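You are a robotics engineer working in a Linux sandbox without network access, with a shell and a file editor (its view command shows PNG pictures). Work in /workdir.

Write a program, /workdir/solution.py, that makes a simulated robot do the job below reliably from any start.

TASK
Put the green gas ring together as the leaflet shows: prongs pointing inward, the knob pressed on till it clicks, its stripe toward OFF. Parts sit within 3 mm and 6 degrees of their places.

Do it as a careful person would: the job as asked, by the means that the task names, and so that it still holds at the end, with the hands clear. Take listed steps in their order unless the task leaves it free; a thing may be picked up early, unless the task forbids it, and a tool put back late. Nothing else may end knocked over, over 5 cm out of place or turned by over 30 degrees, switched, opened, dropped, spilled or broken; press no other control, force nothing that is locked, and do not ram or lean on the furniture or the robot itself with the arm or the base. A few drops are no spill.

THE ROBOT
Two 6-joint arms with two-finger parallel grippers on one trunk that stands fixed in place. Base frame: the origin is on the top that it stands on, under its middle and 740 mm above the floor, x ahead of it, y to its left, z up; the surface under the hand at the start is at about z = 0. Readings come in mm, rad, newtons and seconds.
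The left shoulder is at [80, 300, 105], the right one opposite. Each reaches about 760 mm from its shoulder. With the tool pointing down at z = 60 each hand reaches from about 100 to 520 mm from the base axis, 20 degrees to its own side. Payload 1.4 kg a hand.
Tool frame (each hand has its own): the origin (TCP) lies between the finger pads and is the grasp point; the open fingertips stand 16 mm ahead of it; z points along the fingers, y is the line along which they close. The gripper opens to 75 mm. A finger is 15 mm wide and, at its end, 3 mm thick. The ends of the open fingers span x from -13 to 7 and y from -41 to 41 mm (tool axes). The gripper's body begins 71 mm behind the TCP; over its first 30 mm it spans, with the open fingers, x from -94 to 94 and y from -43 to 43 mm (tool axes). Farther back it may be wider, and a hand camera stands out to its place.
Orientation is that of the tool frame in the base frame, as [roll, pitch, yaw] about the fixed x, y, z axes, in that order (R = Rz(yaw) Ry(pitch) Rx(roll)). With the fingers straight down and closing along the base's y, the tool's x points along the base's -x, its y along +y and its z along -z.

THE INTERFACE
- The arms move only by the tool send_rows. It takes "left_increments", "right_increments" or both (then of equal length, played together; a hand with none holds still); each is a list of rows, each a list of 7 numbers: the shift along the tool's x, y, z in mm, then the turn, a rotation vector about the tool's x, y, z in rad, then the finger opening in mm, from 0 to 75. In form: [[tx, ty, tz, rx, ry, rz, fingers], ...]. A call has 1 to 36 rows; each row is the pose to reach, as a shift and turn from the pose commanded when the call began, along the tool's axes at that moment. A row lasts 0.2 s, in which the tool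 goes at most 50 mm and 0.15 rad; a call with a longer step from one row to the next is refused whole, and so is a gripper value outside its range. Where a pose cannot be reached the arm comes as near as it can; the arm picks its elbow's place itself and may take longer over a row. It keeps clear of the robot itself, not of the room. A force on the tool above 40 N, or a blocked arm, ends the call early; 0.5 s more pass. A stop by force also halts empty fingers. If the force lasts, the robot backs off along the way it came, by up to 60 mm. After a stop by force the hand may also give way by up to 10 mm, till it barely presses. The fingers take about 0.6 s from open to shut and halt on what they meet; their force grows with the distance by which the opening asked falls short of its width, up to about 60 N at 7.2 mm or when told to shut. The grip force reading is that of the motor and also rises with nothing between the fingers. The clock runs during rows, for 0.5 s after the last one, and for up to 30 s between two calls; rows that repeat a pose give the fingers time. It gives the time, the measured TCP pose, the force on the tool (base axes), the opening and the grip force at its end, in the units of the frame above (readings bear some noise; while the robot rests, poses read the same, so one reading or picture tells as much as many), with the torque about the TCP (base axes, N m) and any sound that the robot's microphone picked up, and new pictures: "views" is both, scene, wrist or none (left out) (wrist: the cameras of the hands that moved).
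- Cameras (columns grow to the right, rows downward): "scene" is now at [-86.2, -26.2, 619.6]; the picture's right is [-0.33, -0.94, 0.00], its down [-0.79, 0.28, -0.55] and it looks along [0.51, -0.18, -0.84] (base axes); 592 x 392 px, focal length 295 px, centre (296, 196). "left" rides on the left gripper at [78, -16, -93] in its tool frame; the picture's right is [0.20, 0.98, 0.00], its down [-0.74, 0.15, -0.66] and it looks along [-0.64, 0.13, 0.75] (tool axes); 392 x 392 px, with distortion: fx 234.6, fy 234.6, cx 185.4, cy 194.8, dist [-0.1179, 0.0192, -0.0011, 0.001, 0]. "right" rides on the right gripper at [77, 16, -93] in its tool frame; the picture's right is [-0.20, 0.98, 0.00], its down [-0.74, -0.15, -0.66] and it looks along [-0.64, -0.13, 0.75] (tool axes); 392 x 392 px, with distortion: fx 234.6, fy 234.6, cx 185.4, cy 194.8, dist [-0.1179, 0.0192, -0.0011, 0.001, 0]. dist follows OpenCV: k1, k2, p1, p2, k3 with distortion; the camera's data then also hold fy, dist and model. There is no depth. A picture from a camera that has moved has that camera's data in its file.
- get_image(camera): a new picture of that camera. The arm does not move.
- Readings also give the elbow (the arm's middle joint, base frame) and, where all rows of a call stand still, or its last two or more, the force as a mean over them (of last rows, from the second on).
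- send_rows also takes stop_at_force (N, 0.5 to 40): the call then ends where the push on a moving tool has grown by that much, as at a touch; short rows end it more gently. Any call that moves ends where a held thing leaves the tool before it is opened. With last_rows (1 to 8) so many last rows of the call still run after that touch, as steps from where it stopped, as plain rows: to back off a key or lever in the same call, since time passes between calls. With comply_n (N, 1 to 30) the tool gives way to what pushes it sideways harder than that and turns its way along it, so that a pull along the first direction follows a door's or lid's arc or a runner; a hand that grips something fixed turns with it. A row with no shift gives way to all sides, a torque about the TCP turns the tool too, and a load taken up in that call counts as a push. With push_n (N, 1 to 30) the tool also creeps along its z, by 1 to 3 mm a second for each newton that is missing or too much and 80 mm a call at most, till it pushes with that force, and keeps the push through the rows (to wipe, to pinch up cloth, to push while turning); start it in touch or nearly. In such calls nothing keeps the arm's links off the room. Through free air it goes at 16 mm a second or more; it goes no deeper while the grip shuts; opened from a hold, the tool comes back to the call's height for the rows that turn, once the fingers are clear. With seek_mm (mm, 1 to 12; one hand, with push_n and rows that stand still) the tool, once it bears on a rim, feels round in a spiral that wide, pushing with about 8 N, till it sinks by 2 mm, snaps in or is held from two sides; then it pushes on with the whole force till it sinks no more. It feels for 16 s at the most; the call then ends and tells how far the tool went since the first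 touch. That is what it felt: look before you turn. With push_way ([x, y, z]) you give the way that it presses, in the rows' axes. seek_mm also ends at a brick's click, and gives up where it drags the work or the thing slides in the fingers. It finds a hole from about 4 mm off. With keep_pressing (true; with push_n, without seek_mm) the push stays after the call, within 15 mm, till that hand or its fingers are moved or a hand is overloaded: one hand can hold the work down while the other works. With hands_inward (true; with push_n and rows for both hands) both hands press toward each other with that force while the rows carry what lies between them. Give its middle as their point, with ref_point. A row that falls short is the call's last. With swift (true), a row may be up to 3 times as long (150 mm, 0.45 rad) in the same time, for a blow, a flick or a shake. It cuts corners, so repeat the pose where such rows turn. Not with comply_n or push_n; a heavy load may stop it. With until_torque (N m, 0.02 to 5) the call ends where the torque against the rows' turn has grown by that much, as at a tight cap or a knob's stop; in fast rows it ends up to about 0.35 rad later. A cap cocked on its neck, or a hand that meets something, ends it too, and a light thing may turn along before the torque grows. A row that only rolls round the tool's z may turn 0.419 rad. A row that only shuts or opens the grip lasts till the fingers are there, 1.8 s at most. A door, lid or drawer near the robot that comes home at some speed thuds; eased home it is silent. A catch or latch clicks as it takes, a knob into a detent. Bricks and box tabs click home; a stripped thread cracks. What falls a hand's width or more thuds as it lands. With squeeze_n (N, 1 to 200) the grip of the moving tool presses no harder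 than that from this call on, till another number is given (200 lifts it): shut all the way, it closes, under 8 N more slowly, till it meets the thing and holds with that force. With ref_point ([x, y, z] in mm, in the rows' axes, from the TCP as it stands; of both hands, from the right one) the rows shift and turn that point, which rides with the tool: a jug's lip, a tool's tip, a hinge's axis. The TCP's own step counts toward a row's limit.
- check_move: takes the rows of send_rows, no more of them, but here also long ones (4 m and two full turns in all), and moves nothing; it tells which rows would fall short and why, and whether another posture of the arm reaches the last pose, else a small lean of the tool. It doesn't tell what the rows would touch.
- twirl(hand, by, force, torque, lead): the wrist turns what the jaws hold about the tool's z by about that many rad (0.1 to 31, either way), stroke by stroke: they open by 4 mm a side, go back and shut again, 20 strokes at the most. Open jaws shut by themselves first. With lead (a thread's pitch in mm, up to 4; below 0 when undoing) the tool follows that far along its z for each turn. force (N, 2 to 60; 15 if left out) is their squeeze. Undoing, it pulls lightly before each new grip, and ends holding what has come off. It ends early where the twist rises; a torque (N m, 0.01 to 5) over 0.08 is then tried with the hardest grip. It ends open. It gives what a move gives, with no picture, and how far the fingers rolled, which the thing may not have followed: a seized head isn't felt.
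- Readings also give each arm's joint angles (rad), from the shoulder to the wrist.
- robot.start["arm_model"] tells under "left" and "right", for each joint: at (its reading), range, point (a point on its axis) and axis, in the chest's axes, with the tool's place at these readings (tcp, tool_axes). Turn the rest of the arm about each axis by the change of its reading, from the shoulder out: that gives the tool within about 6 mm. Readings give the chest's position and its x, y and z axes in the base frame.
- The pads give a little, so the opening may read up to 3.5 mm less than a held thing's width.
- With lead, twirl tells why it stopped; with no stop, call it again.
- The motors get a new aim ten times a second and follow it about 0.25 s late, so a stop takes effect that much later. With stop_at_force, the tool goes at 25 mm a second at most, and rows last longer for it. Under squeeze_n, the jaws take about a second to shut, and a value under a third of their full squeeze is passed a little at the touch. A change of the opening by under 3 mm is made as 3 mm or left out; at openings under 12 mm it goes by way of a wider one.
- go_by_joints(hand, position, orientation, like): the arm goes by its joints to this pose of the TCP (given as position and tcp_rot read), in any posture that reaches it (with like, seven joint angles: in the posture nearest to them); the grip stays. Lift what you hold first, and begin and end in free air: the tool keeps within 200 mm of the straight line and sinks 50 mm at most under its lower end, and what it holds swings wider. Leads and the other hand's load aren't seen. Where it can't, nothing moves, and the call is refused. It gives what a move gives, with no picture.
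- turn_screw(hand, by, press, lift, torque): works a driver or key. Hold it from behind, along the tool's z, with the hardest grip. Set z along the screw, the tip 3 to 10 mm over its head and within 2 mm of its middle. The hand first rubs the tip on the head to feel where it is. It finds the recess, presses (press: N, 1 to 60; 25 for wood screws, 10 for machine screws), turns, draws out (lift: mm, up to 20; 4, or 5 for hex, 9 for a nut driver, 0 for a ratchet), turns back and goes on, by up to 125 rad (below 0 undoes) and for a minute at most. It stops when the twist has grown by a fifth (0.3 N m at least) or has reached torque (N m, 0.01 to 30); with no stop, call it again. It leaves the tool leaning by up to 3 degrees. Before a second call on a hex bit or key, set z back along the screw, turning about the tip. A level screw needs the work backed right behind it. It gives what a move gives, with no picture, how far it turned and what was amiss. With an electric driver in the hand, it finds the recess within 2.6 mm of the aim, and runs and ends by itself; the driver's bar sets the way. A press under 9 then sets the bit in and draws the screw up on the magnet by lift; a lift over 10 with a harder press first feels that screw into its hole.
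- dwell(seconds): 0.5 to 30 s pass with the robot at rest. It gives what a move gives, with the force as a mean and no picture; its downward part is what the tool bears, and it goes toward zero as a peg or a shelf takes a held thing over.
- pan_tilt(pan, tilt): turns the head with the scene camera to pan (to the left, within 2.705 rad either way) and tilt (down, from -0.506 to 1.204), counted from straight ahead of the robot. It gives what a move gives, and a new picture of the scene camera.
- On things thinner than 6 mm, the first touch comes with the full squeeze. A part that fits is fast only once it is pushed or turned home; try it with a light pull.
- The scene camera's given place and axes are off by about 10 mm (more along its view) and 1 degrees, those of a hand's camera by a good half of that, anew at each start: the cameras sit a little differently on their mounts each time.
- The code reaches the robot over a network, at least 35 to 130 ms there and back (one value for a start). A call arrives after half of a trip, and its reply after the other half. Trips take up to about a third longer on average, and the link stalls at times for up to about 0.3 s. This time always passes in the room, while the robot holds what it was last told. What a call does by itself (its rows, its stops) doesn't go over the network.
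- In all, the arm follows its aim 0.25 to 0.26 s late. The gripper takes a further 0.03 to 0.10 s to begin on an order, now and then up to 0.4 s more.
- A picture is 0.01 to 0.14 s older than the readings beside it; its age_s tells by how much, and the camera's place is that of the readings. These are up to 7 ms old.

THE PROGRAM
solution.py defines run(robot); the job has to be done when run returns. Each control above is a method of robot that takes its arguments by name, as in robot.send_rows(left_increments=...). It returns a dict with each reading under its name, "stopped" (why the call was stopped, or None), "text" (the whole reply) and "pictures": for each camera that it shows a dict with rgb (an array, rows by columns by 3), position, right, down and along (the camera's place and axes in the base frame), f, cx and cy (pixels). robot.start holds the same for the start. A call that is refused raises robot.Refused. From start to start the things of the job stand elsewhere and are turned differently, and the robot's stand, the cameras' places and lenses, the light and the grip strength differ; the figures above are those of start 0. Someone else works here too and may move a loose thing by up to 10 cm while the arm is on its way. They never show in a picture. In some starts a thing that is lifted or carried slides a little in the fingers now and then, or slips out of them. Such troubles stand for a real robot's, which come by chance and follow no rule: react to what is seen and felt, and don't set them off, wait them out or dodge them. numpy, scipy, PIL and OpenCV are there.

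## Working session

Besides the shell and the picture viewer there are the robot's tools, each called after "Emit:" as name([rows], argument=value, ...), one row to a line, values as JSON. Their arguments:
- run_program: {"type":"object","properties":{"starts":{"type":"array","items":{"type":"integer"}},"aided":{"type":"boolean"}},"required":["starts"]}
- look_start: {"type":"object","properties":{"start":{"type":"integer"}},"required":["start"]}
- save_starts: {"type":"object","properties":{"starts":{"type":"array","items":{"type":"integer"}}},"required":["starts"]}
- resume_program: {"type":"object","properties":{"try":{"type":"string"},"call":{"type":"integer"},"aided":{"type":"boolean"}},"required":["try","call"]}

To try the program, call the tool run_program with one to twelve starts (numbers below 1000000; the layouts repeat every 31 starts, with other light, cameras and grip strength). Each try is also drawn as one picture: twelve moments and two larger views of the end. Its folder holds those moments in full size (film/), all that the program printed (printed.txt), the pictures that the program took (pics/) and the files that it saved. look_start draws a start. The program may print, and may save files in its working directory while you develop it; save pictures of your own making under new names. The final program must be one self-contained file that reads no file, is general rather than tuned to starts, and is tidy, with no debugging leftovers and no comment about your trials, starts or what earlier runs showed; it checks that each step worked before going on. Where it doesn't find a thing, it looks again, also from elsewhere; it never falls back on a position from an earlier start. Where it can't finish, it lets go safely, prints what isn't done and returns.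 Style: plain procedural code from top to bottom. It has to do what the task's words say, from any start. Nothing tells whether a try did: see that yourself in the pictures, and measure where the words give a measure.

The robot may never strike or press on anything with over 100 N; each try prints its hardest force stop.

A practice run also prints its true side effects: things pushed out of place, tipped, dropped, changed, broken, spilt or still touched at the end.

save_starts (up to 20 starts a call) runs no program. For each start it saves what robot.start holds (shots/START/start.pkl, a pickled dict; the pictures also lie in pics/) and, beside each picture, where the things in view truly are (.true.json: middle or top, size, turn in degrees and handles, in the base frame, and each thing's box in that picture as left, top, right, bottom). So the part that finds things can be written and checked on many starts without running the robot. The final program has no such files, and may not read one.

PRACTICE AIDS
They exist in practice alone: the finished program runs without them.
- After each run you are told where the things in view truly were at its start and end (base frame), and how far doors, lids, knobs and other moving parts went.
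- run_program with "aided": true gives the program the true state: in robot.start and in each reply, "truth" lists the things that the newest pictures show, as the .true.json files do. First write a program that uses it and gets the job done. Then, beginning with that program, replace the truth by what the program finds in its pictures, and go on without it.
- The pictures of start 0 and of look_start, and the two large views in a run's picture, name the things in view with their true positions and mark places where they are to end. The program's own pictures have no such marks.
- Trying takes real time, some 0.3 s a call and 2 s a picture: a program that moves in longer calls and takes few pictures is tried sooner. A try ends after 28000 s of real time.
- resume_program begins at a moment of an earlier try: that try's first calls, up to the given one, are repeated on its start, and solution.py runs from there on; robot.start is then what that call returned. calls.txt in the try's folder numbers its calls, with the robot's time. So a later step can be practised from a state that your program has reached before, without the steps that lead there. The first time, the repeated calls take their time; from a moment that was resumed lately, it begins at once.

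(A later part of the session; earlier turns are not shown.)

```bash
cd /workdir; cat src/a_geo.py src/b_arm.py src/c_mesh.py src/d_shapes.py
```

```text
import cv2
import numpy as np
from scipy.sparse.csgraph import dijkstra
from scipy.spatial.transform import Rotation

# ---------------------------------------------------------------------------
# Poses: 4 x 4 matrices, mm and rad
# ---------------------------------------------------------------------------

DEG = np.pi / 180
UP = np.array([0.0, 0.0, 1.0])


def rot(vector):
    return cv2.Rodrigues(np.array(vector, float))[0]


def rot_vector(R):
    return Rotation.from_matrix(R[:3, :3]).as_rotvec()


def pose(p=(0, 0, 0), R=np.eye(3)):
    T = np.eye(4)
    T[:3, :3], T[:3, 3] = R, p
    return T


def rx(a):
    return rot([a, 0, 0])


def ry(a):
    return rot([0, a, 0])


def rz(a):
    return rot([0, 0, a])


def inv(T):
    return pose(-T[:3, :3].T @ T[:3, 3], T[:3, :3].T)


def apply(T, points):
    return np.asarray(points, float) @ T[:3, :3].T + T[:3, 3]


def nudge(T, twist):
    """T shifted and turned along its own axes."""
    return T @ pose(twist[:3], rot(twist[3:]))


def twist_to(A, B):
    """The twist for which nudge(A, twist) is B."""
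    D = inv(A) @ B
    return np.r_[D[:3, 3], rot_vector(D)]


def adjoint(T):
    """Turns a twist about T's own frame into one about the frame that T is given in."""
    R = T[:3, :3]
    return np.block([[R, np.cross(T[:3, 3], R.T).T], [np.zeros((3, 3)), R]])


def spread(x, y, z, about_x, about_y, about_z):
    """A covariance from standard deviations in mm and degrees."""
    return np.diag(np.array([x, y, z, about_x * DEG, about_y * DEG, about_z * DEG]) ** 2)


def yaw_of(T):
    return np.arctan2(T[1, 0], T[0, 0])


def lean_of(T):
    return np.arccos(np.clip(T[2, 2], -1, 1))


def wrap(a):
    return (a + np.pi) % (2 * np.pi) - np.pi


def norm(v):
    return np.linalg.norm(v, axis=-1)


def unit(v):
    return v / (norm(v)[..., None] + 1e-12)


# ---------------------------------------------------------------------------
# The arms
# ---------------------------------------------------------------------------

SIDE = {"left": 1, "right": -1}
UPPER_ARM, FOREARM, ELBOW_BEND, WRIST, HAND, CRANK = 264.0, 252.24, 0.2402, 74.0, 166.2, 44.0
LOWEST = np.array([-2.583, -1.535, 0.33, -1.535, 0.035, -2.059])
HIGHEST = np.array([3.019, 2.059, 3.054, 1.535, 3.106, 2.059])
DOWN = np.diag([-1.0, 1.0, -1.0])


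def other(hand):
    return "left" if hand == "right" else "right"


def foot(hand):
    return np.array([60.0, 300.0 * SIDE[hand], 105.0])


def links(hand, q):
    """The shoulder, elbow, wrist and roll joint, and the tool's pose."""
    s = SIDE[hand]
    A = rz(-s * q[0])
    shoulder = foot(hand) + 20 * A[:, 0]
    elbow = shoulder + UPPER_ARM * A @ ry(q[1]) @ UP
    wrist = elbow + FOREARM * A @ ry(q[1] + q[2] - ELBOW_BEND) @ UP
    R = A @ ry(q[1] + q[2] + q[3])
    roller = wrist + WRIST * R[:, 2]
    R = R @ rx(s * (np.pi / 2 - q[4])) @ rz(-s * q[5])
    return np.array([shoulder, elbow, wrist, roller]), pose(roller + R @ [CRANK, 0, HAND], R)


def forward(hand, q):
    return links(hand, q)[1]


def inverse(hand, T):
    """Joint angles for a tool pose; beyond the arm's length the elbow's angle falls below its range."""
    s = SIDE[hand]
    W = apply(T, [-CRANK, 0, -HAND]) - foot(hand)
    bearing = np.arctan2(W[1], W[0])
    M = rz(-bearing) @ T[:3, :3]
    pitch = np.arctan2(M[0, 2], M[2, 2]) % (2 * np.pi)
    r, z = norm(W[:2]) - 20 - WRIST * np.sin(pitch), W[2] - WRIST * np.cos(pitch)
    c = (r * r + z * z - UPPER_ARM ** 2 - FOREARM ** 2) / (2 * UPPER_ARM * FOREARM)
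    bend = np.arccos(np.clip(c, -1, 1))
    shoulder = np.arctan2(r, z) - np.arctan2(FOREARM * np.sin(bend), UPPER_ARM + FOREARM * np.cos(bend))
    return np.array([-s * bearing, shoulder, bend + ELBOW_BEND, pitch - shoulder - bend - ELBOW_BEND,
                     np.pi / 2 + s * np.arcsin(np.clip(M[1, 2], -1, 1)), -s * np.arctan2(M[1, 0], M[1, 1])])


def leeway(q):
    """How far the joints are from their limits, and the arm from its full length."""
    return min((q - LOWEST).min(), (HIGHEST - q).min(), 1.7 * (1 - np.cos((q[2] - ELBOW_BEND) / 2)))


# ---------------------------------------------------------------------------
# Shapes: triangles that hide things, and points on the edges that show in pictures
# ---------------------------------------------------------------------------

def loft(loops, tones, weights=None, spacing=2.0):
    """Joins closed loops by faces. Seen from outside, each loop runs to the right and the next lies above it.

    tones: how bright each band of faces looks (0 is like the background); weights: how far each loop's edge is trusted.
    """
    V = np.array(loops, float)
    W = np.roll(V, -1, axis=1)
    N = unit(np.cross(W[1:] - V[:-1], V[1:] - W[:-1]))
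    weights = np.ones(len(V)) if weights is None else weights
    triangles = np.concatenate([np.stack([V[:-1], W[:-1], W[1:]], 2), np.stack([V[:-1], W[1:], V[1:]], 2)])
    edges = []
    for i in range(len(V)):
        below, above = max(i - 1, 0), min(i, len(N) - 1)
        for j in range(V.shape[1]):
            tone = tones[below] if i else 0
            edges.append((V[i, j], W[i, j], N[above, j], N[below, j], tones[above], tone, weights[i]))
            if i < len(N):
                edges.append((V[i, j], V[i + 1, j], N[i, j - 1], N[i, j], tones[i], tones[i],
                              max(weights[i], weights[i + 1])))
    rows = []
    for a, b, left, right, left_tone, right_tone, weight in edges:
        length = norm(b - a)
        if length > 1e-6 and weight > 0:
            count = int(np.ceil(length / spacing))
            rows += [np.r_[a + (b - a) * (k + 0.5) / count, (b - a) / length, left, right, left_tone, right_tone,
                           weight * length / count / spacing] for k in range(count)]
    return {"triangles": triangles.reshape(-1, 3, 3), "edges": np.array(rows).reshape(-1, 15)}


def moved(shape, T):
    edges = shape["edges"].copy()
    edges[:, :12] = (edges[:, :12].reshape(-1, 3) @ T[:3, :3].T).reshape(-1, 12)
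    edges[:, :3] += T[:3, 3]
    return dict(shape, triangles=apply(T, shape["triangles"]), edges=edges)


def joined(shapes, **more):
    return dict({key: np.concatenate([s[key] for s in shapes]) for key in ("triangles", "edges")}, **more)


def level(outline, z):
    return np.c_[outline, np.full(len(outline), z)]


def circle(radius, z, count=48):
    a = np.arange(count) * 2 * np.pi / count
    return level(radius * np.c_[np.cos(a), np.sin(a)], z)


def oblong(x0, x1, half_width, z, corner=0.01, count=1):
    """A level rectangle with rounded corners."""
    points = []
    for k, (x, y) in enumerate([(x1 - corner, half_width - corner), (x0 + corner, half_width - corner),
                                (x0 + corner, corner - half_width), (x1 - corner, corner - half_width)]):
        a = (k + np.linspace(0, 1, count + 1)) * np.pi / 2
        points += list(np.c_[x + corner * np.cos(a), y + corner * np.sin(a)])
    return level(np.array(points), z)


def turned(profile, count=48):
    """A round shape from (radius, z, weight of this edge, tone of the face that follows)."""
    return loft([circle(r, z, count) for r, z, _, _ in profile], [p[3] for p in profile], [p[2] for p in profile])


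FINGER = [(-62, 7, -72, 26, 4), (-47, 7, -62, 22.6, 3.2), (-11, 7, -28.7, 7.5, 0.85), (16, 7, -5.2, 2.8, 0)]


def fingers_shape(opening):
    """Each row of FINGER is a section: z, front x, back x, and the outer and inner y from the pad."""
    loops = [[(front, inner, z), (front, outer, z), (back, min(outer, inner + 3), z), (back, inner, z)]
             for z, front, back, outer, inner in FINGER]
    loops = np.array(loops + [[(0, 1.5, 16)] * 4]) + [0, opening / 2, 0]
    return joined([loft(side, [-1] * 4, [0, 0.5, 1, 1, 0]) for side in (loops, loops[:, ::-1] * [1, -1, 1])],
                  mix=GREY, plain=True)


GREY = (0.33, 0.34, 0.33)
PLATE_TOP, SPINDLE_X, LEAFLET_LEAN = 57.4, -112.4, 0.468
SOCKETS = [pose(R=rz(a * DEG)) @ pose([88.3, 0, 0]) for a in (45, -45, 135, -135)]


def stove_shape():
    plate = loft([oblong(-143.1, 103, 103, z, 14.8, 5) for z in (8, PLATE_TOP)] + [level(np.zeros((24, 2)), PLATE_TOP)],
                 [0, 0], [0, 0.5, 0], 4)
    socket = loft([oblong(-15.2, 15.2, 7, PLATE_TOP, 2.5, 2), oblong(-15.2, 15.2, 7, 70.7, 2.5, 2),
                   oblong(-11.7, 11.7, 3.43, 70.7, 0.3, 2), oblong(-11.7, 11.7, 3.43, PLATE_TOP, 0.3, 2)],
                  [0, 0, -1], [0, 0.3, 1, 0])
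    collar = turned([(20, PLATE_TOP, 0, 0), (20, 74, 0.3, 0), (12.8, 74, 1, -1), (12.8, PLATE_TOP, 0, 0)])
    boss = turned([(8.3, PLATE_TOP, 0, 0), (8.3, 60.4, 0.5, 0), (0, 60.4, 0, 0)], 24)
    spindle = turned([(2.93, 60.4, 1, -1), (2.93, 68.9, 1, -1), (0, 68.9, 0, 0)], 16)
    return joined([plate, collar, moved(joined([boss, spindle]), pose([SPINDLE_X, 0, 0]))]
                  + [moved(socket, T) for T in SOCKETS], mix=(0.1, 0.3, 0.6))


def dish_shape():
    return joined([turned([(60.3, 0, 0.5, -1), (66, 16.5, 1, -1), (62.5, 19, 0.5, -1), (58.85, 3.2, 0.3, -1),
                           (20.2, 0.8, 1, -1), (20.2, 0, 1, -1)], 64)], mix=(1, 0, 0))


def head_shape():
    return joined([turned([(12.3, 0, 0.3, 0), (12.3, 14.1, 0, 0), (27, 14.1, 0.5, 0), (27, 25, 1, 0), (18.1, 25, 0.5, 0),
                           (18.1, 31, 0.5, 0), (15.2, 31, 1, -1), (8.8, 20, 0.3, -2), (8.8, 0, 0, 0)])], mix=GREY)


def ring_shape():
    return joined([turned([(27, 0, 1, -1), (27, 13.4, 1, -1), (18.7, 13.4, 1, -1), (18.7, 0, 1, -1)])],
                  mix=(-0.5, -0.5, 1), plain=True)


def cap_shape():
    return joined([turned([(18, 0, 0.3, -1), (18, 6.7, 0, -1), (28.5, 6.7, 1, -1), (28.5, 14.7, 1, -1),
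                           (26.2, 17, 1, -1), (0, 17, 0, -1)])], mix=GREY)


def knob_shape():
    """The white stripe lies on the +x half of the fin."""
    disc = turned([(17.1, 0, 1, -1), (17.2, 9.2, 1, -1), (0, 9.2, 0, -1)], 32)
    fin = loft([oblong(-16, 16, 5.3, 9.2), oblong(-15.8, 15.8, 5.4, 26.9), oblong(1.8, 14.9, 1.5, 26.9),
                level(np.tile([8.4, 0], (8, 1)), 26.9)], [-1, -1, 1], [0, 1, 1.5, 0], 1.5)
    return joined([disc, fin], mix=GREY)


def prong_shape():
    """The leg stands on the origin and the arm points along +x."""
    outline = np.array([(-10.8, 0), (10.8, 0), (10.8, 55), (51.1, 63.8), (51.1, 68), (-4.6, 68), (-10.8, 57.8)])
    spine = np.array([(0, 8), (0, 8), (2, 60), (47, 66), (47, 66), (2, 60), (2, 60)])
    plate = loft([level(spine, -2.95), level(outline, -2.95), level(outline, 2.95), level(spine, 2.95)],
                 [-1, -1, -1], [0, 1, 1, 0])
    return joined([moved(plate, pose(R=rx(np.pi / 2)))], mix=(1, 0, 0))


SLOTS = [pose([0, y, 10]) for y in (60, 20, -20, -60)]


def rack_shape():
    board = loft([oblong(-33.4, 33.4, 77.1, z) for z in (0, 8.8)] + [level(np.zeros((8, 2)), 8.8)], [0, 0], [0.3, 0.5, 0], 3)
    holder = loft([oblong(-16.2, 16.2, 8.6, z, 2.5, 2) for z in (-1.2, 14)]
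                  + [oblong(-12, 12, 4, z, 0.3, 2) for z in (14, 0)], [0, 0, -1], [0, 0.2, 0.2, 0])
    return joined([board] + [moved(holder, T) for T in SLOTS], mix=(1, 0, 0))


def leaflet_shape():
    """The sheet's lower edge lies on the y axis, and the sheet leans toward +x."""
    sheet = loft([oblong(0, 297, 210, 0), oblong(0, 297, 210, 0.5), level(np.tile([150, 0], (8, 1)), 0.5)], [0, 0], [0, 1, 0], 8)
    return joined([moved(sheet, pose(R=ry(LEAFLET_LEAN - np.pi / 2)))], mix=GREY)
```

```bash
cd /workdir; cat src/e_fit.py src/f_belief.py src/g_room.py
```

```text
# ---------------------------------------------------------------------------
# Fitting a shape to a picture
# ---------------------------------------------------------------------------

def project(picture, X):
    """Pixels of points given in the camera's frame."""
    z = np.maximum(X[..., 2], 1.0)
    x, y = X[..., 0] / z, X[..., 1] / z
    if "dist" in picture:
        k1, k2, p1, p2, _ = picture["dist"]
        r2 = np.minimum(x * x + y * y, 2.5)
        k = 1 + k1 * r2 + k2 * r2 * r2
        x, y = x * k + 2 * p1 * x * y + p2 * (r2 + 2 * x * x), y * k + p1 * (r2 + 2 * y * y) + 2 * p2 * x * y
    return np.stack([picture["f"] * x + picture["cx"], picture.get("fy", picture["f"]) * y + picture["cy"]], -1)


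def sample(image, uv):
    return cv2.remap(image, uv.astype(np.float32), None, cv2.INTER_LINEAR, borderMode=cv2.BORDER_REPLICATE)


def hidden(X, triangles):
    """Which points lie behind a triangle; both in the camera's frame."""
    a, b, c = triangles.astype(np.float32).transpose(1, 0, 2)
    n = unit(np.cross(b - a, c - a))
    depth = (n * a).sum(1)
    a, b, c, n, depth = (v[depth < 0] for v in (a, b, c, n, depth))
    X = X.astype(np.float32)
    behind = X @ n.T < depth - 0.25
    for p, q in ((a, b), (b, c), (c, a)):
        behind &= X @ np.cross(p, q).T <= 0
    return behind.any(1)


def in_picture(shot, X):
    """Which points (camera frame) fall on free pixels."""
    height, width = shot["free"].shape
    u, v = np.moveaxis(project(shot, X).round().astype(int), -1, 0)
    inside = (X[..., 2] > 30) & (norm(X[..., :2]) < 1.5 * X[..., 2]) & (u > 2) & (v > 2) & (u < width - 3) & (v < height - 3)
    return inside & shot["free"][v.clip(0, height - 1), u.clip(0, width - 1)]


def visible_edges(shot, shape, T, blockers=(), cropped=True):
    """The edge points of a shape at T (camera frame) that show, with their contrast's sign (0: either)."""
    E = shape["edges"]
    X = apply(T, E[:, :3])
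    ray = unit(X) @ T[:3, :3]
    left, right = -(E[:, 6:9] * ray).sum(1), -(E[:, 9:12] * ray).sum(1)
    sharp = (E[:, 6:9] * E[:, 9:12]).sum(1) < 0.85
    outline = (left > 0) != (right > 0)
    crease = (left > 0) & (right > 0) & (sharp | (E[:, 12] != E[:, 13]))
    sign = np.where(outline & (E[:, 12] == E[:, 13]), np.sign(left) * E[:, 12], E[:, 12] - E[:, 13])
    if shape.get("plain"):
        crease &= sign != 0
    index = np.flatnonzero(outline | crease)
    if cropped:
        index = index[in_picture(shot, X[index])]
    index = index[~hidden(X[index], np.concatenate([apply(T, shape["triangles"]), *blockers]))]
    scale = norm(np.cross(E[index, 3:6], ray[index])) * shot["f"] / norm(X[index])
    return {"index": index, "points": E[index, :3], "along": E[index, 3:6], "sign": np.sign(sign[index]),
            "weight": E[index, 14] * np.minimum(scale, 1.5)}


def widened(mask, pixels):
    return cv2.dilate(mask, cv2.getStructuringElement(cv2.MORPH_ELLIPSE, (2 * pixels + 1,) * 2)) > 0


def covered(shot, shape, T, pixels=3):
    """The pixels on and next to a shape at T (camera frame)."""
    mask = np.zeros(shot["rgb"].shape[:2], np.uint8)
    X = apply(T, shape["triangles"])
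    for triangle in project(shot, X[(X[..., 2] > 10).all(1)]).round().astype(np.int32):
        cv2.fillConvexPoly(mask, triangle, 1)
    return widened(mask, pixels)


def lined(shot, shape, T, blockers):
    """The pixels next to a shape's edges."""
    mask = np.zeros(shot["rgb"].shape[:2], np.uint8)
    u, v = project(shot, apply(T, visible_edges(shot, shape, T, blockers)["points"])).round().astype(int).T
    mask[v, u] = 1
    return widened(mask, 3)


def edge_geometry(shot, edges, T):
    """Pixels of the edge points, the unit vectors to their left, and how the pixels move with a twist of T."""
    X = apply(T, edges["points"])
    uv = project(shot, X)
    by_shift = np.stack([(project(shot, X + 0.01 * T[:3, k]) - uv) / 0.01 for k in range(3)], -1)
    by_turn = np.cross(edges["points"][:, None, :], by_shift)
    along = unit((by_shift @ edges["along"][:, :, None])[..., 0])
    return uv, np.c_[along[:, 1], -along[:, 0]], np.concatenate([by_shift, by_turn], -1)


def brightness(shot, shape, blur):
    key = (shape["mix"], blur)
    if key not in shot:
        grey = shot["rgb"].astype(np.float32) @ np.float32(shape["mix"])
        shot[key] = cv2.GaussianBlur(grey, (0, 0), blur)
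    return shot[key]


def match_edges(shot, shape, edges, T, reach):
    """For each edge point: how far to its left the picture's edge lies, how clear that is, and the Jacobian."""
    uv, normal, J = edge_geometry(shot, edges, T)
    steps = np.arange(-reach - 1.25, reach + 1.3, 0.5)
    across = uv[:, None] + steps[:, None] * normal[:, None]
    aside = 0.8 * normal[:, None, ::-1] * [1, -1]
    grey = brightness(shot, shape, 0.6)
    profile = sum(sample(grey, across + k * aside) for k in (-1, 0, 1)) / 3
    slope = (profile[:, 3:] - profile[:, :-3]) / 1.5
    steps = (steps[3:] + steps[:-3]) / 2
    slope = np.where(edges["sign"][:, None] == 0, np.abs(slope), slope * edges["sign"][:, None])
    before, middle, after = slope[:, :-2], slope[:, 1:-1], slope[:, 2:]
    peak = (middle >= before) & (middle > after) & (middle > 0)
    clear = np.where(peak, middle ** 2 / (middle ** 2 + 16), 0)
    merit = clear * np.abs(middle) ** 0.25 * np.exp(-0.5 * (steps[1:-1] / (0.7 * reach)) ** 2)
    best = np.arange(len(uv)), merit.argmax(1)
    fine = 0.25 * (after[best] - before[best]) / np.maximum(2 * middle[best] - before[best] - after[best], 1e-6)
    return steps[1:-1][best[1]] + np.clip(fine, -0.25, 0.25), clear[best], (normal[:, :, None] * J).sum(1)


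def refine(shot, shape, edges, T, guess, prior, reaches):
    """Gauss-Newton on the edges. Gives the pose, the picture's information on it, and the share of edges found."""
    for reach in reaches:
        offset, clear, J = match_edges(shot, shape, edges, T, reach)
        known, step = twist_to(T, guess), np.zeros(6)
        for _ in range(4):
            miss = offset - J @ step
            agree = clear / (1 + (miss / (0.4 * reach)) ** 2) ** 2
            weighted = J.T * (agree * edges["weight"])
            information = weighted @ J
            step = np.linalg.solve(information + prior, weighted @ offset + prior @ known)
        T = nudge(T, step)
    found = clear * np.exp(-0.5 * (miss / 0.7) ** 2)
    return T, information, found @ edges["weight"] / edges["weight"].sum()


def some_edges(edges, count):
    """That many of the edge points, spread by their weight."""
    total = np.cumsum(edges["weight"])
    index = np.searchsorted(total, (np.arange(count) + 0.5) / count * total[-1])
    return {key: value[index] for key, value in edges.items()}


def agreement(shot, shape, blur, uv, normal, sign):
    """For each row of pixels uv: how well the blurred picture has edges there that run as expected, from -1 to 1."""
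    key = (shape["mix"], blur, "slopes")
    if key not in shot:
        grey = brightness(shot, shape, blur)
        slopes = np.dstack([cv2.Sobel(grey, -1, 1, 0), cv2.Sobel(grey, -1, 0, 1)]) / 8
        shot[key] = slopes / (norm(slopes)[..., None] + 3.5 / blur) * shot["free"][..., None]
    met = cv2.remap(shot[key], uv.astype(np.float32), None, cv2.INTER_LINEAR)
    met = met[..., 0] * normal[:, 0].astype(np.float32) + met[..., 1] * normal[:, 1].astype(np.float32)
    return np.where(sign == 0, met * met, met * np.abs(met) * sign.astype(np.float32)).mean(1)


def likely_twists(shot, shape, edges, T, covariance, count):
    """Tries many poses round T on a blurred picture and gives the best unlike ones."""
    rng, edges = np.random.default_rng(0), some_edges(edges, 240)
    uv, normal, J = edge_geometry(shot, edges, T)
    root = np.linalg.cholesky(covariance)
    _, sizes, modes = np.linalg.svd((normal[:, :, None] * J).sum(1) @ root / np.sqrt(len(uv)), full_matrices=False)
    root = root @ modes.T
    to_pixels = (J @ root).reshape(-1, 6).T

    def score(draws, blur):
        pixels = uv + (draws @ to_pixels).reshape(len(draws), -1, 2)
        return agreement(shot, shape, blur, pixels, normal, edges["sign"]) - 0.002 * (draws ** 2).sum(1)

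    draws = rng.normal(size=(int(np.clip(np.prod(1 + 1.5 * sizes), 200, 12000)), 6)) * 1.2 * (sizes > 0.4)
    draws[0] = 0
    for blur, keep, jitter in ((1.8, 60, 1.2), (1.4, 30, 0.7), (1.0, 30, 0.4)):
        draws = draws[np.argsort(-score(draws, blur))[:keep]]
        trials = draws[:, None] + rng.normal(size=(len(draws), 24, 6)) * np.minimum(jitter / sizes, 0.4)
        trials[:, 0] = draws
        draws = trials[np.arange(len(draws)), score(trials.reshape(-1, 6), blur).reshape(-1, 24).argmax(1)]
    chosen = []
    for draw in draws[np.argsort(-score(draws, 1.0))]:
        if all(norm((draw - taken) * sizes) > 1.2 for taken in chosen):
            chosen.append(draw)
    return [root @ draw for draw in chosen[:count]]


def locate(shot, shape, guess, covariance, blockers=(), tries=5):
    """Finds a shape near a guessed pose (camera frame). None if too little of it would show."""
    shot, edges = dict(shot), visible_edges(shot, shape, guess, blockers)
    if edges["weight"].sum() < 8:
        return None
    prior, best = np.linalg.inv(covariance), None
    for twist in likely_twists(shot, shape, edges, guess, covariance, tries):
        T = nudge(guess, twist)
        for reaches in ((3, 2), (2, 1.5, 1.5)):
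            edges = visible_edges(shot, shape, T, blockers)
            if edges["weight"].sum() < 8:
                break
            T, information, share = refine(shot, shape, edges, T, guess, prior, reaches)
        else:
            off = twist_to(guess, T)
            merit = share - 0.003 * off @ prior @ off
            if best is None or merit > best["merit"]:
                best = {"pose": T, "information": information, "share": share, "merit": merit,
                        "amount": edges["weight"].sum()}
    return best


def grid_round(centre, radius, step):
    line = np.arange(-(radius // step), radius // step + 1) * step
    offsets = np.stack(np.meshgrid(line, line), -1).reshape(-1, 2)
    return level(centre[:2] + offsets[norm(offsets) <= radius], 0)


def scan(shot, shape, centre, radius, yaws, step):
    """Tries a shape all over the table within a radius. Gives (agreement, pose) for the best places, apart from each other."""
    shot, view, size = dict(shot), inv(shot["camera"]), min(np.ptp(shape["triangles"].reshape(-1, 3), axis=0)[:2])
    shape = dict(shape, edges=np.random.default_rng(0).permutation(shape["edges"])[:max(900, len(shape["edges"]) // 3)])
    places = grid_round(centre, radius, step)
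    places = places[in_picture(dict(shot, free=np.ones_like(shot["free"])), apply(view, places + 10 * UP))]
    cells = (places[:, :2] // (0.33 * shot["camera"][2, 3])) @ [1, 1000]
    found = []
    for cell in np.unique(cells):
        members = places[cells == cell]
        middle = members.mean(0)
        shifts = ((members - middle) @ view[:3, :3].T).astype(np.float32)
        blur = max(0.8, round(1.2 * step * shot["f"] / norm(apply(view, middle))) / 2)
        for yaw in yaws:
            T = view @ pose(middle, rz(yaw))
            edges = some_edges(visible_edges(shot, shape, T, cropped=False), 80)
            uv = project(shot, apply(T, edges["points"]).astype(np.float32) + shifts[:, None])
            score = agreement(shot, shape, blur, uv, edge_geometry(shot, edges, T)[1], edges["sign"])
            found += [(score[i], members[i], yaw) for i in np.argsort(-score)[:12]]
    best = []
    for score, place, yaw in sorted(found, key=lambda f: -f[0]):
        if len(best) < 4 and all(norm(place - T[:3, 3]) > 0.6 * size for _, T in best):
            best.append((score, pose(place, rz(yaw))))
    return best


# ---------------------------------------------------------------------------
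# What the pictures have taught: one Kalman filter for the joints' offsets, the cameras'
# mounts, and the poses of the stove and of the loose thing that is being looked at
# ---------------------------------------------------------------------------

OFFSETS = {"left": slice(0, 6), "right": slice(12, 18)}
MOUNT = {"left": slice(6, 12), "right": slice(18, 24)}
SLOT = {"stove": slice(24, 30), "loose": slice(30, 36)}
DRAWN_MOUNT = {hand: pose([77.6, -16 * s, -93.4], rz(-11.71 * DEG * s) @ ry(-41.03 * DEG) @ rz(np.pi / 2))
               for hand, s in SIDE.items()}
PICTURE_NOISE = spread(1.2, 1.0, 1.1, 0.28, 0.28, 0.28)

belief = {}


def begin_belief():
    arm = np.r_[np.array([1.3, 0.5, 0.5, 1.6, 1.6, 3.0]) * DEG, 3.5, 3.5, 6, [0.35 * DEG] * 3]
    belief.update(mean=np.zeros(36), covariance=np.diag(np.r_[arm, arm, np.ones(12)] ** 2))


def on_table(mm, degrees):
    return spread(mm, mm, 0.01, 0.001, 0.001, degrees)


def suppose(slot, T, covariance):
    """Forgets where a thing was and takes it to be about at T."""
    rows, P = SLOT[slot], belief["covariance"]
    belief["mean"][rows], belief[slot] = np.r_[T[:3, 3], 0, 0, 0], T[:3, :3]
    P[rows], P[:, rows] = 0, 0
    P[rows, rows] = covariance


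def flat(x, y, yaw=0.0):
    return pose([x, y, 0], rz(yaw))


def place_of(slot, mean=None):
    state = (belief["mean"] if mean is None else mean)[SLOT[slot]]
    return pose(state[:3], rot(state[3:]) @ belief[slot])


def mount(hand, mean=None):
    return nudge(DRAWN_MOUNT[hand], (belief["mean"] if mean is None else mean)[MOUNT[hand]])


def true_tool(hand, q, mean=None):
    return forward(hand, q + (belief["mean"] if mean is None else mean)[OFFSETS[hand]])


def joints_for(hand, T):
    """The readings at which the tool truly is at T."""
    return inverse(hand, T) - belief["mean"][OFFSETS[hand]]


def camera_of(shot, mean=None):
    return true_tool(shot["hand"], shot["joints"], mean) @ mount(shot["hand"], mean)


def sight(shot, shape, expected, noise, enough):
    """Fits a shape whose pose in the camera's frame is expected(mean), give or take the noise, and learns from it."""
    mean, P = belief["mean"], belief["covariance"]
    guess = expected(mean)
    H = np.array([twist_to(guess, expected(mean + 1e-4 * e)) / 1e-4 for e in np.eye(len(mean))]).T
    C = H @ P @ H.T + noise
    fit = locate(shot, shape, guess, C)
    if fit is None or fit["merit"] < enough:
        return None
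    belief["mean"] = mean + P @ H.T @ np.linalg.solve(C, twist_to(guess, fit["pose"]))
    gain = fit["information"] @ np.linalg.inv(np.eye(6) + C @ fit["information"])
    P = P - P @ H.T @ gain @ H @ P
    belief["covariance"] = (P + P.T) / 2
    return fit


def sight_fingers(shot):
    return sight(dict(shot, free=above_gripper()), fingers_shape(shot["opening"]),
                 lambda mean: inv(mount(shot["hand"], mean)), spread(0.2, 0.2, 0.2, 0.05, 0.05, 0.05), 0.45)


def sight_standing(shot, slot, shape, enough):
    """Fits a thing that is at rest in the room."""
    def expected(mean):
        return inv(camera_of(shot, mean)) @ place_of(slot, mean)

    A = adjoint(inv(expected(belief["mean"])))
    return sight(shot, shape, expected, A @ PICTURE_NOISE @ A.T, enough)


def above_gripper():
    free = np.ones((392, 392), bool)
    free[292:] = False
    return free


def beside_fingers(shot):
    """The pixels of a hand's picture that the gripper leaves free."""
    return above_gripper() & ~covered(shot, fingers_shape(shot["opening"]), inv(mount(shot["hand"])))


# ---------------------------------------------------------------------------
# What the arms must keep clear of: boxes by name
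# ---------------------------------------------------------------------------

obstacles, room = {}, {}


def box(T, low, high):
    return inv(T @ pose(np.add(low, high) / 2)), np.subtract(high, low) / 2


def bounds(shape):
    corners = shape["triangles"].reshape(-1, 3)
    return corners.min(0), corners.max(0)


def begin_room():
    obstacles.clear()
    room.clear()
    room["kit"] = []
    obstacles["table"] = box(np.eye(4), [-2000, -2000, -100], [2000, 2000, 0])
    obstacles["mast"] = box(pose([-30, 0, 0]), [-90, -50, 0], [50, 50, 700])
    for hand in SIDE:
        obstacles[hand] = box(flat(*foot(hand)[:2]), [-36, -40, 0], [36, 40, 140])


def leaning_box(T, right, left):
    """A leaflet and its stand, from the pose of its lower edge."""
    return box(T @ pose(R=ry(LEAFLET_LEAN)), [0, right, -50], [130, left, 297])


def fence(frame, back, right, left):
    """Puts up the wall, and keeps the arms high beside the kit, where other things and their leaflets stand."""
    obstacles["wall"] = box(frame, [back + 150, -3000, 0], [back + 900, 3000, 1500])
    for side, edge in (("right side", right), ("left side", left)):
        s = np.sign(edge)
        for layer, start, height in (("low", 45, 55), ("tall", 150, 140)):
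            obstacles[side, layer] = box(frame @ pose([0, edge + s * (start + 500), 0]), [-900, -500, 0], [900, 500, height])
        sheet = leaning_box(frame @ pose([50, s * (max(abs(edge) + 30, 430) + 230), 0]), -230, 230)
        obstacles.pop((side, "leaflet"), None)
        if gaps(np.array([foot(hand) for hand in SIDE]), 150, [sheet])[0] > 0:
            obstacles[side, "leaflet"] = sheet


def gripper_balls(hand, opening):
    """The gripper's body, the camera on its stalk and the fingers but for their tips, as rows of x, y, z and radius."""
    balls = [(x, y, z, 2) for x in np.linspace(-92, 10, 5) for y in np.linspace(-43, 43, 5) for z in (-73, -101)]
    balls += [(85, -18 * SIDE[hand], -103, 22), (45, -12 * SIDE[hand], -130, 20), (-CRANK, 0, -125, 45)]
    for z, front, back, outer, _ in FINGER[:3]:
        for s in (-1, 1):
            balls += [(front, s * (opening / 2 + outer), z, 0), ((front + back) / 2, s * (opening + outer) / 2, z, 2),
                      (back, s * (opening / 2 + 3), z, 2)]
    return np.array(balls)


def tip_balls(opening):
    return np.array([(0, s * (opening / 2 + 1), 12, 5) for s in (-1, 1)])


def shape_balls(shape, T):
    points = apply(T, shape["edges"][::max(1, len(shape["edges"]) // 60), :3])
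    return np.c_[points, np.zeros(len(points))]


def gaps(points, radii, boxes):
    """How far the nearest of these balls is from each box."""
    frames, halves = np.array([b[0] for b in boxes]), np.array([b[1] for b in boxes])
    outside = np.abs(points @ frames[:, :3, :3].transpose(0, 2, 1) + frames[:, None, :3, 3]) - halves[:, None]
    return (norm(np.maximum(outside, 0)) + np.minimum(outside.max(2), 0) - radii).min(1)


def arm_gaps(hand, q, balls, boxes):
    """The gaps of the forearm, the wrist and of balls that ride with the tool, at these readings."""
    (_, elbow, wrist, roller), T = links(hand, q + belief["mean"][OFFSETS[hand]])
    points = np.vstack([apply(T, balls[:, :3]), np.linspace(elbow, wrist, 5), roller])
    return gaps(points, np.r_[balls[:, 3], [45] * 6], boxes)


def fold_gap(hand, q, opening):
    """How far the gripper is from where the robot would stop it for its own upper arm and pedestal."""
    (shoulder, elbow, _, _), T = links(hand, q)
    balls = np.array([(82, -19 * SIDE[hand], -119, 39), (-43, 0, -156, 54), (-26, 0, -80, 66)]
                     + [(x, s * (opening / 2 + y), z, r) for s in (-1, 1)
                        for x, y, z, r in ((1, 16, -60, 36), (-43, -10, -63, 62), (-1, 1, -6, 35))])
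    points, along = apply(T, balls[:, :3]), unit(elbow - shoulder)
    nearest = shoulder + np.clip((points - shoulder) @ along, 0, UPPER_ARM)[:, None] * along
    return min((norm(points - nearest) - balls[:, 3]).min() - 22, gaps(points, balls[:, 3], PEDESTAL[hand]).min())


PEDESTAL = {hand: [box(flat(*foot(hand)[:2]), [-x, -y, 0], [x, y, z]) for x, y, z in ((14, 80, 54), (17, 17, 135))]
            for hand in SIDE}
```

```bash
cd /workdir; cat src/h_move.py src/j_plan.py
```

```text
# ---------------------------------------------------------------------------
# Moving
# ---------------------------------------------------------------------------

PARKED = -1.15

now = {}


class Setback(Exception):
    """A step did not go as it should."""


class Lost(Setback):
    """A thing is not where it was."""

    def __init__(self, name):
        super().__init__(f"lost sight of the {name}")
        self.name = name


def reading(hand, name):
    return now["reading"][f"{hand}_{name}"]


def measured(hand):
    return pose(reading(hand, "position"), Rotation.from_euler("xyz", reading(hand, "tcp_rot")).as_matrix())


def joints(hand):
    return inverse(hand, measured(hand))


def tool(hand):
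    return true_tool(hand, joints(hand))


def aim_for(hand, T):
    """The reading at which the tool truly is at T."""
    return forward(hand, joints_for(hand, T))


def take_aim(hand):
    """Makes the commanded pose a known one: that where the tool is."""
    now["aim"][hand] = measured(hand)
    now["reading"] = now["robot"].go_by_joints(hand=hand, position=list(map(float, reading(hand, "position"))),
                                               orientation=list(map(float, reading(hand, "tcp_rot"))))


def rows_to(hand, aims):
    rows, last = [], np.zeros(3)
    for T in aims:
        twist = twist_to(now["aim"][hand], T)
        last = min(twist[3:], twist[3:] - 2 * np.pi * unit(twist[3:]), key=lambda turn: norm(turn - last))
        rows.append([*map(float, twist[:3]), *map(float, last), now["opening"][hand]])
    return {f"{hand}_increments": rows}


def in_reach(hand, aims):
    """Asks the robot whether it can go through these poses without meeting itself."""
    some = [aims[int(i)] for i in np.linspace(0, len(aims) - 1, min(len(aims), 36)).round()]
    try:
        now["why"] = now["robot"].check_move(**rows_to(hand, some))["text"]
        return "every row is in reach" in now["why"]
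    except now["robot"].Refused as e:
        now["why"] = str(e)
        return False


def send(hand, aims, **options):
    """Plays poses as rows. Gives the reason if the robot stopped early."""
    while aims:
        count = next((i for i, T in enumerate(aims[:36]) if norm(twist_to(now["aim"][hand], T)[3:]) > 2), 36)
        part, aims = aims[:count], aims[count:]
        now["reading"] = now["robot"].send_rows(**rows_to(hand, part), **options)
        now["aim"][hand] = part[-1]
        stopped = now["reading"]["stopped"]
        if stopped or "push_n" in options or "out of reach" in now["reading"]["text"]:
            take_aim(hand)
            return stopped
    return None


def move(hand, aims, **options):
    stopped = send(hand, aims, **options)
    if stopped:
        raise Setback(f"the {hand} arm was stopped: {stopped}")


def line(A, B, mm=12.0):
    twist = twist_to(A, B)
    count = int(max(norm(twist[:3]) / mm, norm(twist[3:]) / 0.08)) + 1
    return [nudge(A, twist * (i + 1) / count) for i in range(count)]


def set_fingers(hand, opening):
    now["opening"][hand] = float(opening)
    move(hand, [now["aim"][hand]] * 4)


def joint_steps(hand, postures, mm=30.0):
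    """Postures along straight lines in joint space, near enough together to be rows."""
    steps = [postures[0]]
    for a, b in zip(postures, postures[1:]):
        tools = [forward(hand, q) for q in np.linspace(a, b, 7)]
        twists = np.array([twist_to(A, B) for A, B in zip(tools, tools[1:])])
        count = int(6 * max(norm(twists[:, :3]).max() / mm, norm(twists[:, 3:]).max() / 0.125)) + 1
        steps += list(np.linspace(a, b, count + 1)[1:])
    return steps


def raised(hand, q, mm):
    """The tool that much higher: straight up, or swung up from the shoulder where the wrist cannot follow."""
    T = forward(hand, q)
    higher = inverse(hand, pose(mm * UP) @ T)
    return higher if leeway(higher) > 0.03 else q - np.array([0, mm / max(norm((T[:3, 3] - foot(hand))[:2]), 200), 0, 0, 0, 0])


def high_posture(turn, roll=0.0):
    return np.array([turn, -0.1, 1.6, 1.3, np.pi / 2, roll])


def folded_posture(turn, roll=0.0):
    return np.array([turn, -0.6, 1.97, 1.5, np.pi / 2, roll])


def travel_boxes():
    """The obstacles and the layer in which loose things lie."""
    return [*obstacles.values(), box(np.eye(4), [-2000, -2000, -100], [2000, 2000, 45])]


def span(hand):
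    return max(reading(hand, "gripper_width"), now["opening"][hand])


def carried_balls(hand):
    balls = [gripper_balls(hand, span(hand)), tip_balls(span(hand))]
    if hand in now["held"]:
        balls.append(shape_balls(now["held"][hand]["shape"], now["held"][hand]["pose"]))
    return np.vstack(balls)


def ways(hand, goal):
    """Ways to a posture that keep 20 mm from everything, or gain that gap as they leave their ends; short ones first."""
    start, balls, boxes = inverse(hand, now["aim"][hand]), carried_balls(hand), travel_boxes()

    def detours(q):
        up = raised(hand, q, 40)
        return [[], [up], [raised(hand, q, 90)], [up, high_posture(q[0], q[5])], [up, high_posture(0.6 * q[0], q[5])],
                [raised(hand, q, 60), high_posture(q[0])], [up, folded_posture(q[0])], [folded_posture(q[0])]]

    candidates = [[start, *out, *back[::-1], goal] for out in detours(start) for back in detours(goal)]
    for postures in sorted(candidates, key=lambda c: (np.abs(np.diff(c, axis=0)) @ [1, 1, 1, 0.5, 0.5, 0.3]).sum()):
        if any(leeway(q) < 0.01 for q in postures[1:]):
            continue
        steps = joint_steps(hand, postures)
        aims = [forward(hand, q) for q in steps]
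        gone = np.r_[0, np.cumsum(norm(np.diff([T[:3, 3] for T in aims], axis=0)))][:, None]
        found = np.array([np.r_[arm_gaps(hand, q, balls, boxes), fold_gap(hand, q, span(hand)) + 20] for q in steps])
        if (found + 2 > np.minimum(20, np.minimum(found[0] + 0.15 * gone, found[-1] + 0.15 * (gone[-1] - gone)))).all():
            yield aims[1:]


def can_stand(hand, *poses):
    """Asks the robot whether the tool could come down through these poses."""
    postures = [joints_for(hand, T) for T in poses]
    start = inverse(hand, now["aim"][hand])
    steps = joint_steps(hand, [start, high_posture(start[0], start[5]), high_posture(postures[0][0], postures[0][5]), *postures])
    return in_reach(hand, [forward(hand, q) for q in steps])


def travel(hand, goal, then=()):
    """Goes to a posture, if there is a way and the poses that are to follow are in reach too."""
    for aims, _ in zip(ways(hand, goal), range(3)):
        if in_reach(hand, aims) and (not then or in_reach(hand, aims[::3] + aims[-1:] + list(then))):
            move(hand, line(now["aim"][hand], aims[0], 15)[:-1] + aims + aims[-1:])
            return True
    return False


def park(hand, turn=PARKED):
    """Folds the arm away; as it is turned by default, it hides the least from the head."""
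    goal = folded_posture(turn)
    return np.abs(inverse(hand, now["aim"][hand]) - goal).max() < 0.03 or travel(hand, goal)


def lift(hand):
    q = inverse(hand, now["aim"][hand])
    aims = [forward(hand, p) for p in joint_steps(hand, [q, raised(hand, q, 15), raised(hand, q, 35)], 5)[1:]]
    if in_reach(hand, aims):
        move(hand, aims)


def snap(hand):
    shot = dict(now["robot"].get_image(camera=hand)["pictures"][hand], hand=hand, joints=joints(hand),
                opening=reading(hand, "gripper_width"))
    return dict(shot, free=beside_fingers(shot))


def without_load(shot):
    """The same picture with the pixels of the held part left out."""
    held = now["held"].get(shot["hand"])
    if held is None:
        return shot
    return dict(shot, free=shot["free"] & ~covered(shot, held["shape"], inv(mount(shot["hand"])) @ held["pose"]))


def viewpoints(hand, point, distance, seed=0):
    """Postures from which the hand's camera has a point in its clear upper half, good ones first."""
    rng, ray = np.random.default_rng(seed), unit(np.array([0, -0.33, 1]))
    balls, boxes, rated = carried_balls(hand), travel_boxes(), []
    for _ in range(400):
        lean, far = rng.uniform(-0.5, 0.5), distance * rng.uniform(0.9, 1.6)
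        R = rot([*rng.normal(0, 0.15, 2), 0]) @ rz(rng.uniform(-np.pi, np.pi)) @ ry(lean) @ DOWN
        q = joints_for(hand, pose(point - R @ apply(mount(hand), far * ray), R))
        glare = max(0.5 - np.arccos(-UP @ R @ mount(hand)[:3, :3] @ ray), 0)
        if leeway(q) > 0.06 and arm_gaps(hand, q, balls, boxes)[:-1].min() > 25 and fold_gap(hand, q, span(hand)) > 10:
            rated.append((far / distance + 0.5 * max(-lean, 0) + glare, q))
    return [q for _, q in sorted(rated, key=lambda r: r[0])]


# ---------------------------------------------------------------------------
# The kit, and the choice of hand, grip and halfway stops
# ---------------------------------------------------------------------------

PRONG_THICKNESS = 6
TILTS = (0, 8, 16, 23, 29, 34, 39, -10, -19, -27, -34)


def grips(tips, width, opening, turns=(0,), tilts=TILTS, x=0, cost=0, frame=np.eye(4)):
    """Tool poses in a part's frame: the fingertips that high, the tool tilted about the line along which they close."""
    return [dict(pose=frame @ pose([x, 0, tips + 6 * np.cos(tilt) + 7 * abs(np.sin(tilt))], rz(turn) @ ry(-tilt) @ DOWN)
                 @ pose([0, 0, -10]), width=width, opening=opening, cost=cost + 3 * tilt ** 2)
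            for turn in np.multiply(turns, DEG) for tilt in np.multiply(tilts, DEG)]


def kind(shape, grips, clear, entry, seats, round=True):
    """clear: the rise that frees the open fingers; entry: how deep the part goes into its seat."""
    return dict(shape=shape, grips=grips, clear=clear, entry=entry, seats=seats, round=round)


KINDS = {
    "dish": kind(dish_shape(), grips(0, 3, 26, (0, 180), frame=pose([0, 60.6, 6], rx(-14 * DEG))), 24, 17,
                 [pose([0, 0, 56.8])]),
    "head": kind(head_shape(), grips(11.5, 54, 74) + grips(11.5, 54, 64, cost=1), 28, 12.5, [pose([0, 0, 61.5])]),
    "ring": kind(ring_shape(), grips(3, 54, 74) + grips(3, 54, 64, cost=1), 22, 6, [pose([0, 0, 86.5])]),
    "cap": kind(cap_shape(), grips(6.5, 57, 75) + grips(6.5, 57, 66, cost=1), 21, 6.7, [pose([0, 0, 93.7])]),
    "prong": kind(prong_shape(), grips(46, PRONG_THICKNESS, 24, (0, 180), TILTS + (46, 53), x=1)
                  + grips(50, 62, 75, (90, -90), x=20.1, cost=12), 30, 14,
                  [T @ pose([0, 0, 56.5], rz(np.pi)) for T in SOCKETS], False),
    "knob": kind(knob_shape(), grips(11, 10.6, 32, (0, 180)) + grips(14, 10.6, 32, (0, 180), (45, 49))
                 + grips(1.5, 34.4, 52, range(0, 360, 20), TILTS + (44,), cost=2.5), 30, 8.5, [pose([SPINDLE_X, 0, 59.5])], False),
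}
BASES = {"stove": stove_shape(), "rack": rack_shape(), "leaflet": leaflet_shape()}

PRONGS = [f"prong {k}" for k in range(4)]
ORDER = ["dish", "head", "ring", "cap", *PRONGS, "knob"]

things = {}


def note(name, T, on=None):
    """Records where a thing is: T is in the frame of the stove or rack that it is on, else in the base frame."""
    things[name] = dict(pose=T, on=on)
    now["last place"][name] = where(name)[:3, 3] * [1, 1, 0]
    for each in [name] + [n for n in things if things[n]["on"] == name]:
        low, high = bounds(shape_of(each))
        pad = [0, 5, 0] if each.startswith("prong") else 0
        obstacles[each] = box(where(each), low - pad, high + pad)


def forget(name):
    things.pop(name, None)
    obstacles.pop(name, None)


def kind_of(name):
    return KINDS[name.split()[0]]


def shape_of(name):
    return BASES[name] if name in BASES else kind_of(name)["shape"]


def radius_of(name):
    return bounds(shape_of(name))[1][1]


def in_room(site):
    return where(site["on"]) @ site["pose"] if site["on"] else site["pose"]


def where(name):
    return in_room(things[name])


def on_stove(name):
    return name in things and things[name]["on"] == "stove"


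def seated(name):
    return on_stove(name)


def loaded(base, but=None):
    """The shape of the stove or rack with all that is on it."""
    return joined([BASES[base]] + [moved(shape_of(n), t["pose"]) for n, t in things.items() if t["on"] == base and n != but],
                  mix=BASES[base]["mix"])


def rise_at(name, site):
    return max(kind_of(name)["clear"], kind_of(name)["entry"] + 10 if site["on"] else 0)


def stances(hand, name, site, grips, caution=1.0):
    """For each grip, the (cost, turn of the part) pairs with which the hand can take or leave a part at a site."""
    T, rise = in_room(site), pose(rise_at(name, site) * UP)
    boxes = [b for n, b in obstacles.items() if n != name]
    beside = [b for n, b in obstacles.items() if n not in (name, "table", site["on"])
              and not (site["on"] and n in things and things[n]["on"] == site["on"])]
    turns = np.arange(0, 360, 12) * DEG if kind_of(name)["round"] else [0.0]
    if name == "dish" and site["on"]:
        turns = [turn for turn in turns if abs(wrap(4 * turn)) < 100 * DEG]
    result, least = [], 0.005 + 0.035 * caution
    for grip in grips:
        balls, tips = gripper_balls(hand, grip["opening"]), tip_balls(grip["opening"])
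        result.append([])
        for turn in turns:
            hold = T @ pose(R=rz(turn)) @ grip["pose"]
            q = joints_for(hand, hold)
            if leeway(q) < least or leeway(above := joints_for(hand, rise @ hold)) < least:
                continue
            fold = min(fold_gap(hand, q, grip["opening"]), fold_gap(hand, above, grip["opening"])) + 9 - 6 * caution
            gap = min(arm_gaps(hand, q, balls, boxes).min(), gaps(apply(hold, tips[:, :3]), tips[:, 3], beside).min())
            if gap > 1 + 3 * caution and fold > 1:
                result[-1].append((0.06 / min(leeway(q), leeway(above)) + 8 / gap + 20 / fold + 0.05 * q[5] ** 2, turn))
        result[-1].sort()
    return result


def grip_cost(hand, grip):
    return 5 + grip["cost"] + 2 * sum(h == hand and g is grip for h, g in now["failed grips"])


def legs(name, source, target):
    """The ways to carry a part between two sites, each given by its stances for both hands; cheap ones first."""
    found = [dict(cost=cost + leaves[0][0] + grip_cost(hand, grip), hand=hand, grip=grip, turn=turn, last_turn=leaves[0][1])
             for hand in SIDE for grip, takes, leaves in zip(kind_of(name)["grips"], source[hand], target[hand])
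             if leaves for cost, turn in takes]
    return sorted(found, key=lambda leg: leg["cost"])


def all_stances(name, site):
    return {hand: stances(hand, name, site, kind_of(name)["grips"]) for hand in SIDE}


def leg_costs(name, options):
    """What the cheapest leg costs between each two sites, which are given by their stances."""
    best = np.array([[found[0][0] if found else np.inf for hand in SIDE for found in option[hand]] for option in options])
    return (best[:, None] + best + [grip_cost(hand, grip) for hand in SIDE for grip in kind_of(name)["grips"]]).min(2)


def halfway_sites(name, goal):
    """Bare places among the kit where a part can be set down, to be taken again with another hand or grip."""
    boxes = [b for n, b in obstacles.items() if n not in (name, "table")] + [PEDESTAL[hand][0] for hand in SIDE]
    bare = cv2.convexHull(np.vstack(room["kit"])[:, :2].astype(np.float32))
    middle = (where(name)[:3, 3] + in_room(goal)[:3, 3]) / 2
    chosen = []
    for p in sorted(grid_round(middle, 450, 30) + 10 * UP, key=lambda p: norm(p - middle)):
        if (len(chosen) < 8 and all(norm(p - c) > 80 for c in chosen) and gaps(p[None], radius_of(name) + 30, boxes).min() > 0
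                and cv2.pointPolygonTest(bare, tuple(p[:2]), True) > radius_of(name)):
            chosen.append(p)
    yaws = [0] if kind_of(name)["round"] else np.arange(0, 360, 60) * DEG
    return [dict(pose=flat(p[0], p[1], yaw), on=None) for p in chosen for yaw in yaws]


def plan_part(name):
    """The part, the next site on its way to its seat, and the legs that lead there."""
    sites = [things[name], dict(pose=kind_of(name)["seats"][0], on="stove")]
    options = [all_stances(name, site) for site in sites]
    if leg_costs(name, options)[0, 1] > 13:
        sites += halfway_sites(name, sites[1])
        options += [all_stances(name, site) for site in sites[2:]]
    costs, toward = dijkstra(leg_costs(name, options), indices=1, return_predecessors=True)
    if np.isinf(costs[0]):
        raise Setback(f"the {name} is out of reach")
    return name, sites[toward[0]], legs(name, options[0], options[toward[0]])


def plan_prong():
    """The same for the prongs, which may stop at any free slot or socket; the socket that is hardest to serve comes first."""
    standing = [name for name in PRONGS if name in obstacles]
    seats = [dict(pose=T, on="stove") for T in KINDS["prong"]["seats"]]
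    slots = [dict(pose=T, on="rack") for T in SLOTS if "rack" in things]
    free = [site for site in seats + slots if all(norm((in_room(site) - where(n))[:3, 3]) > 20 for n in standing)]
    options = [all_stances(name, things[name]) for name in standing] + [all_stances("prong", site) for site in free]
    waiting = [i for i, name in enumerate(standing) if not seated(name)]
    steps = leg_costs("prong", options)
    steps[:, [i for i, name in enumerate(standing) if seated(name)]] -= 3
    costs, before, _ = dijkstra(steps, indices=waiting, return_predecessors=True, min_only=True)
    ends = [i for i, site in enumerate(free, len(standing)) if site["on"] == "stove" and costs[i] < np.inf]
    if not ends:
        raise Setback("the prongs are out of reach")
    end = max(ends, key=lambda i: costs[i])
    while before[end] >= len(standing):
        end = before[end]
    return standing[before[end]], free[end - len(standing)], legs("prong", options[before[end]], options[end])
```

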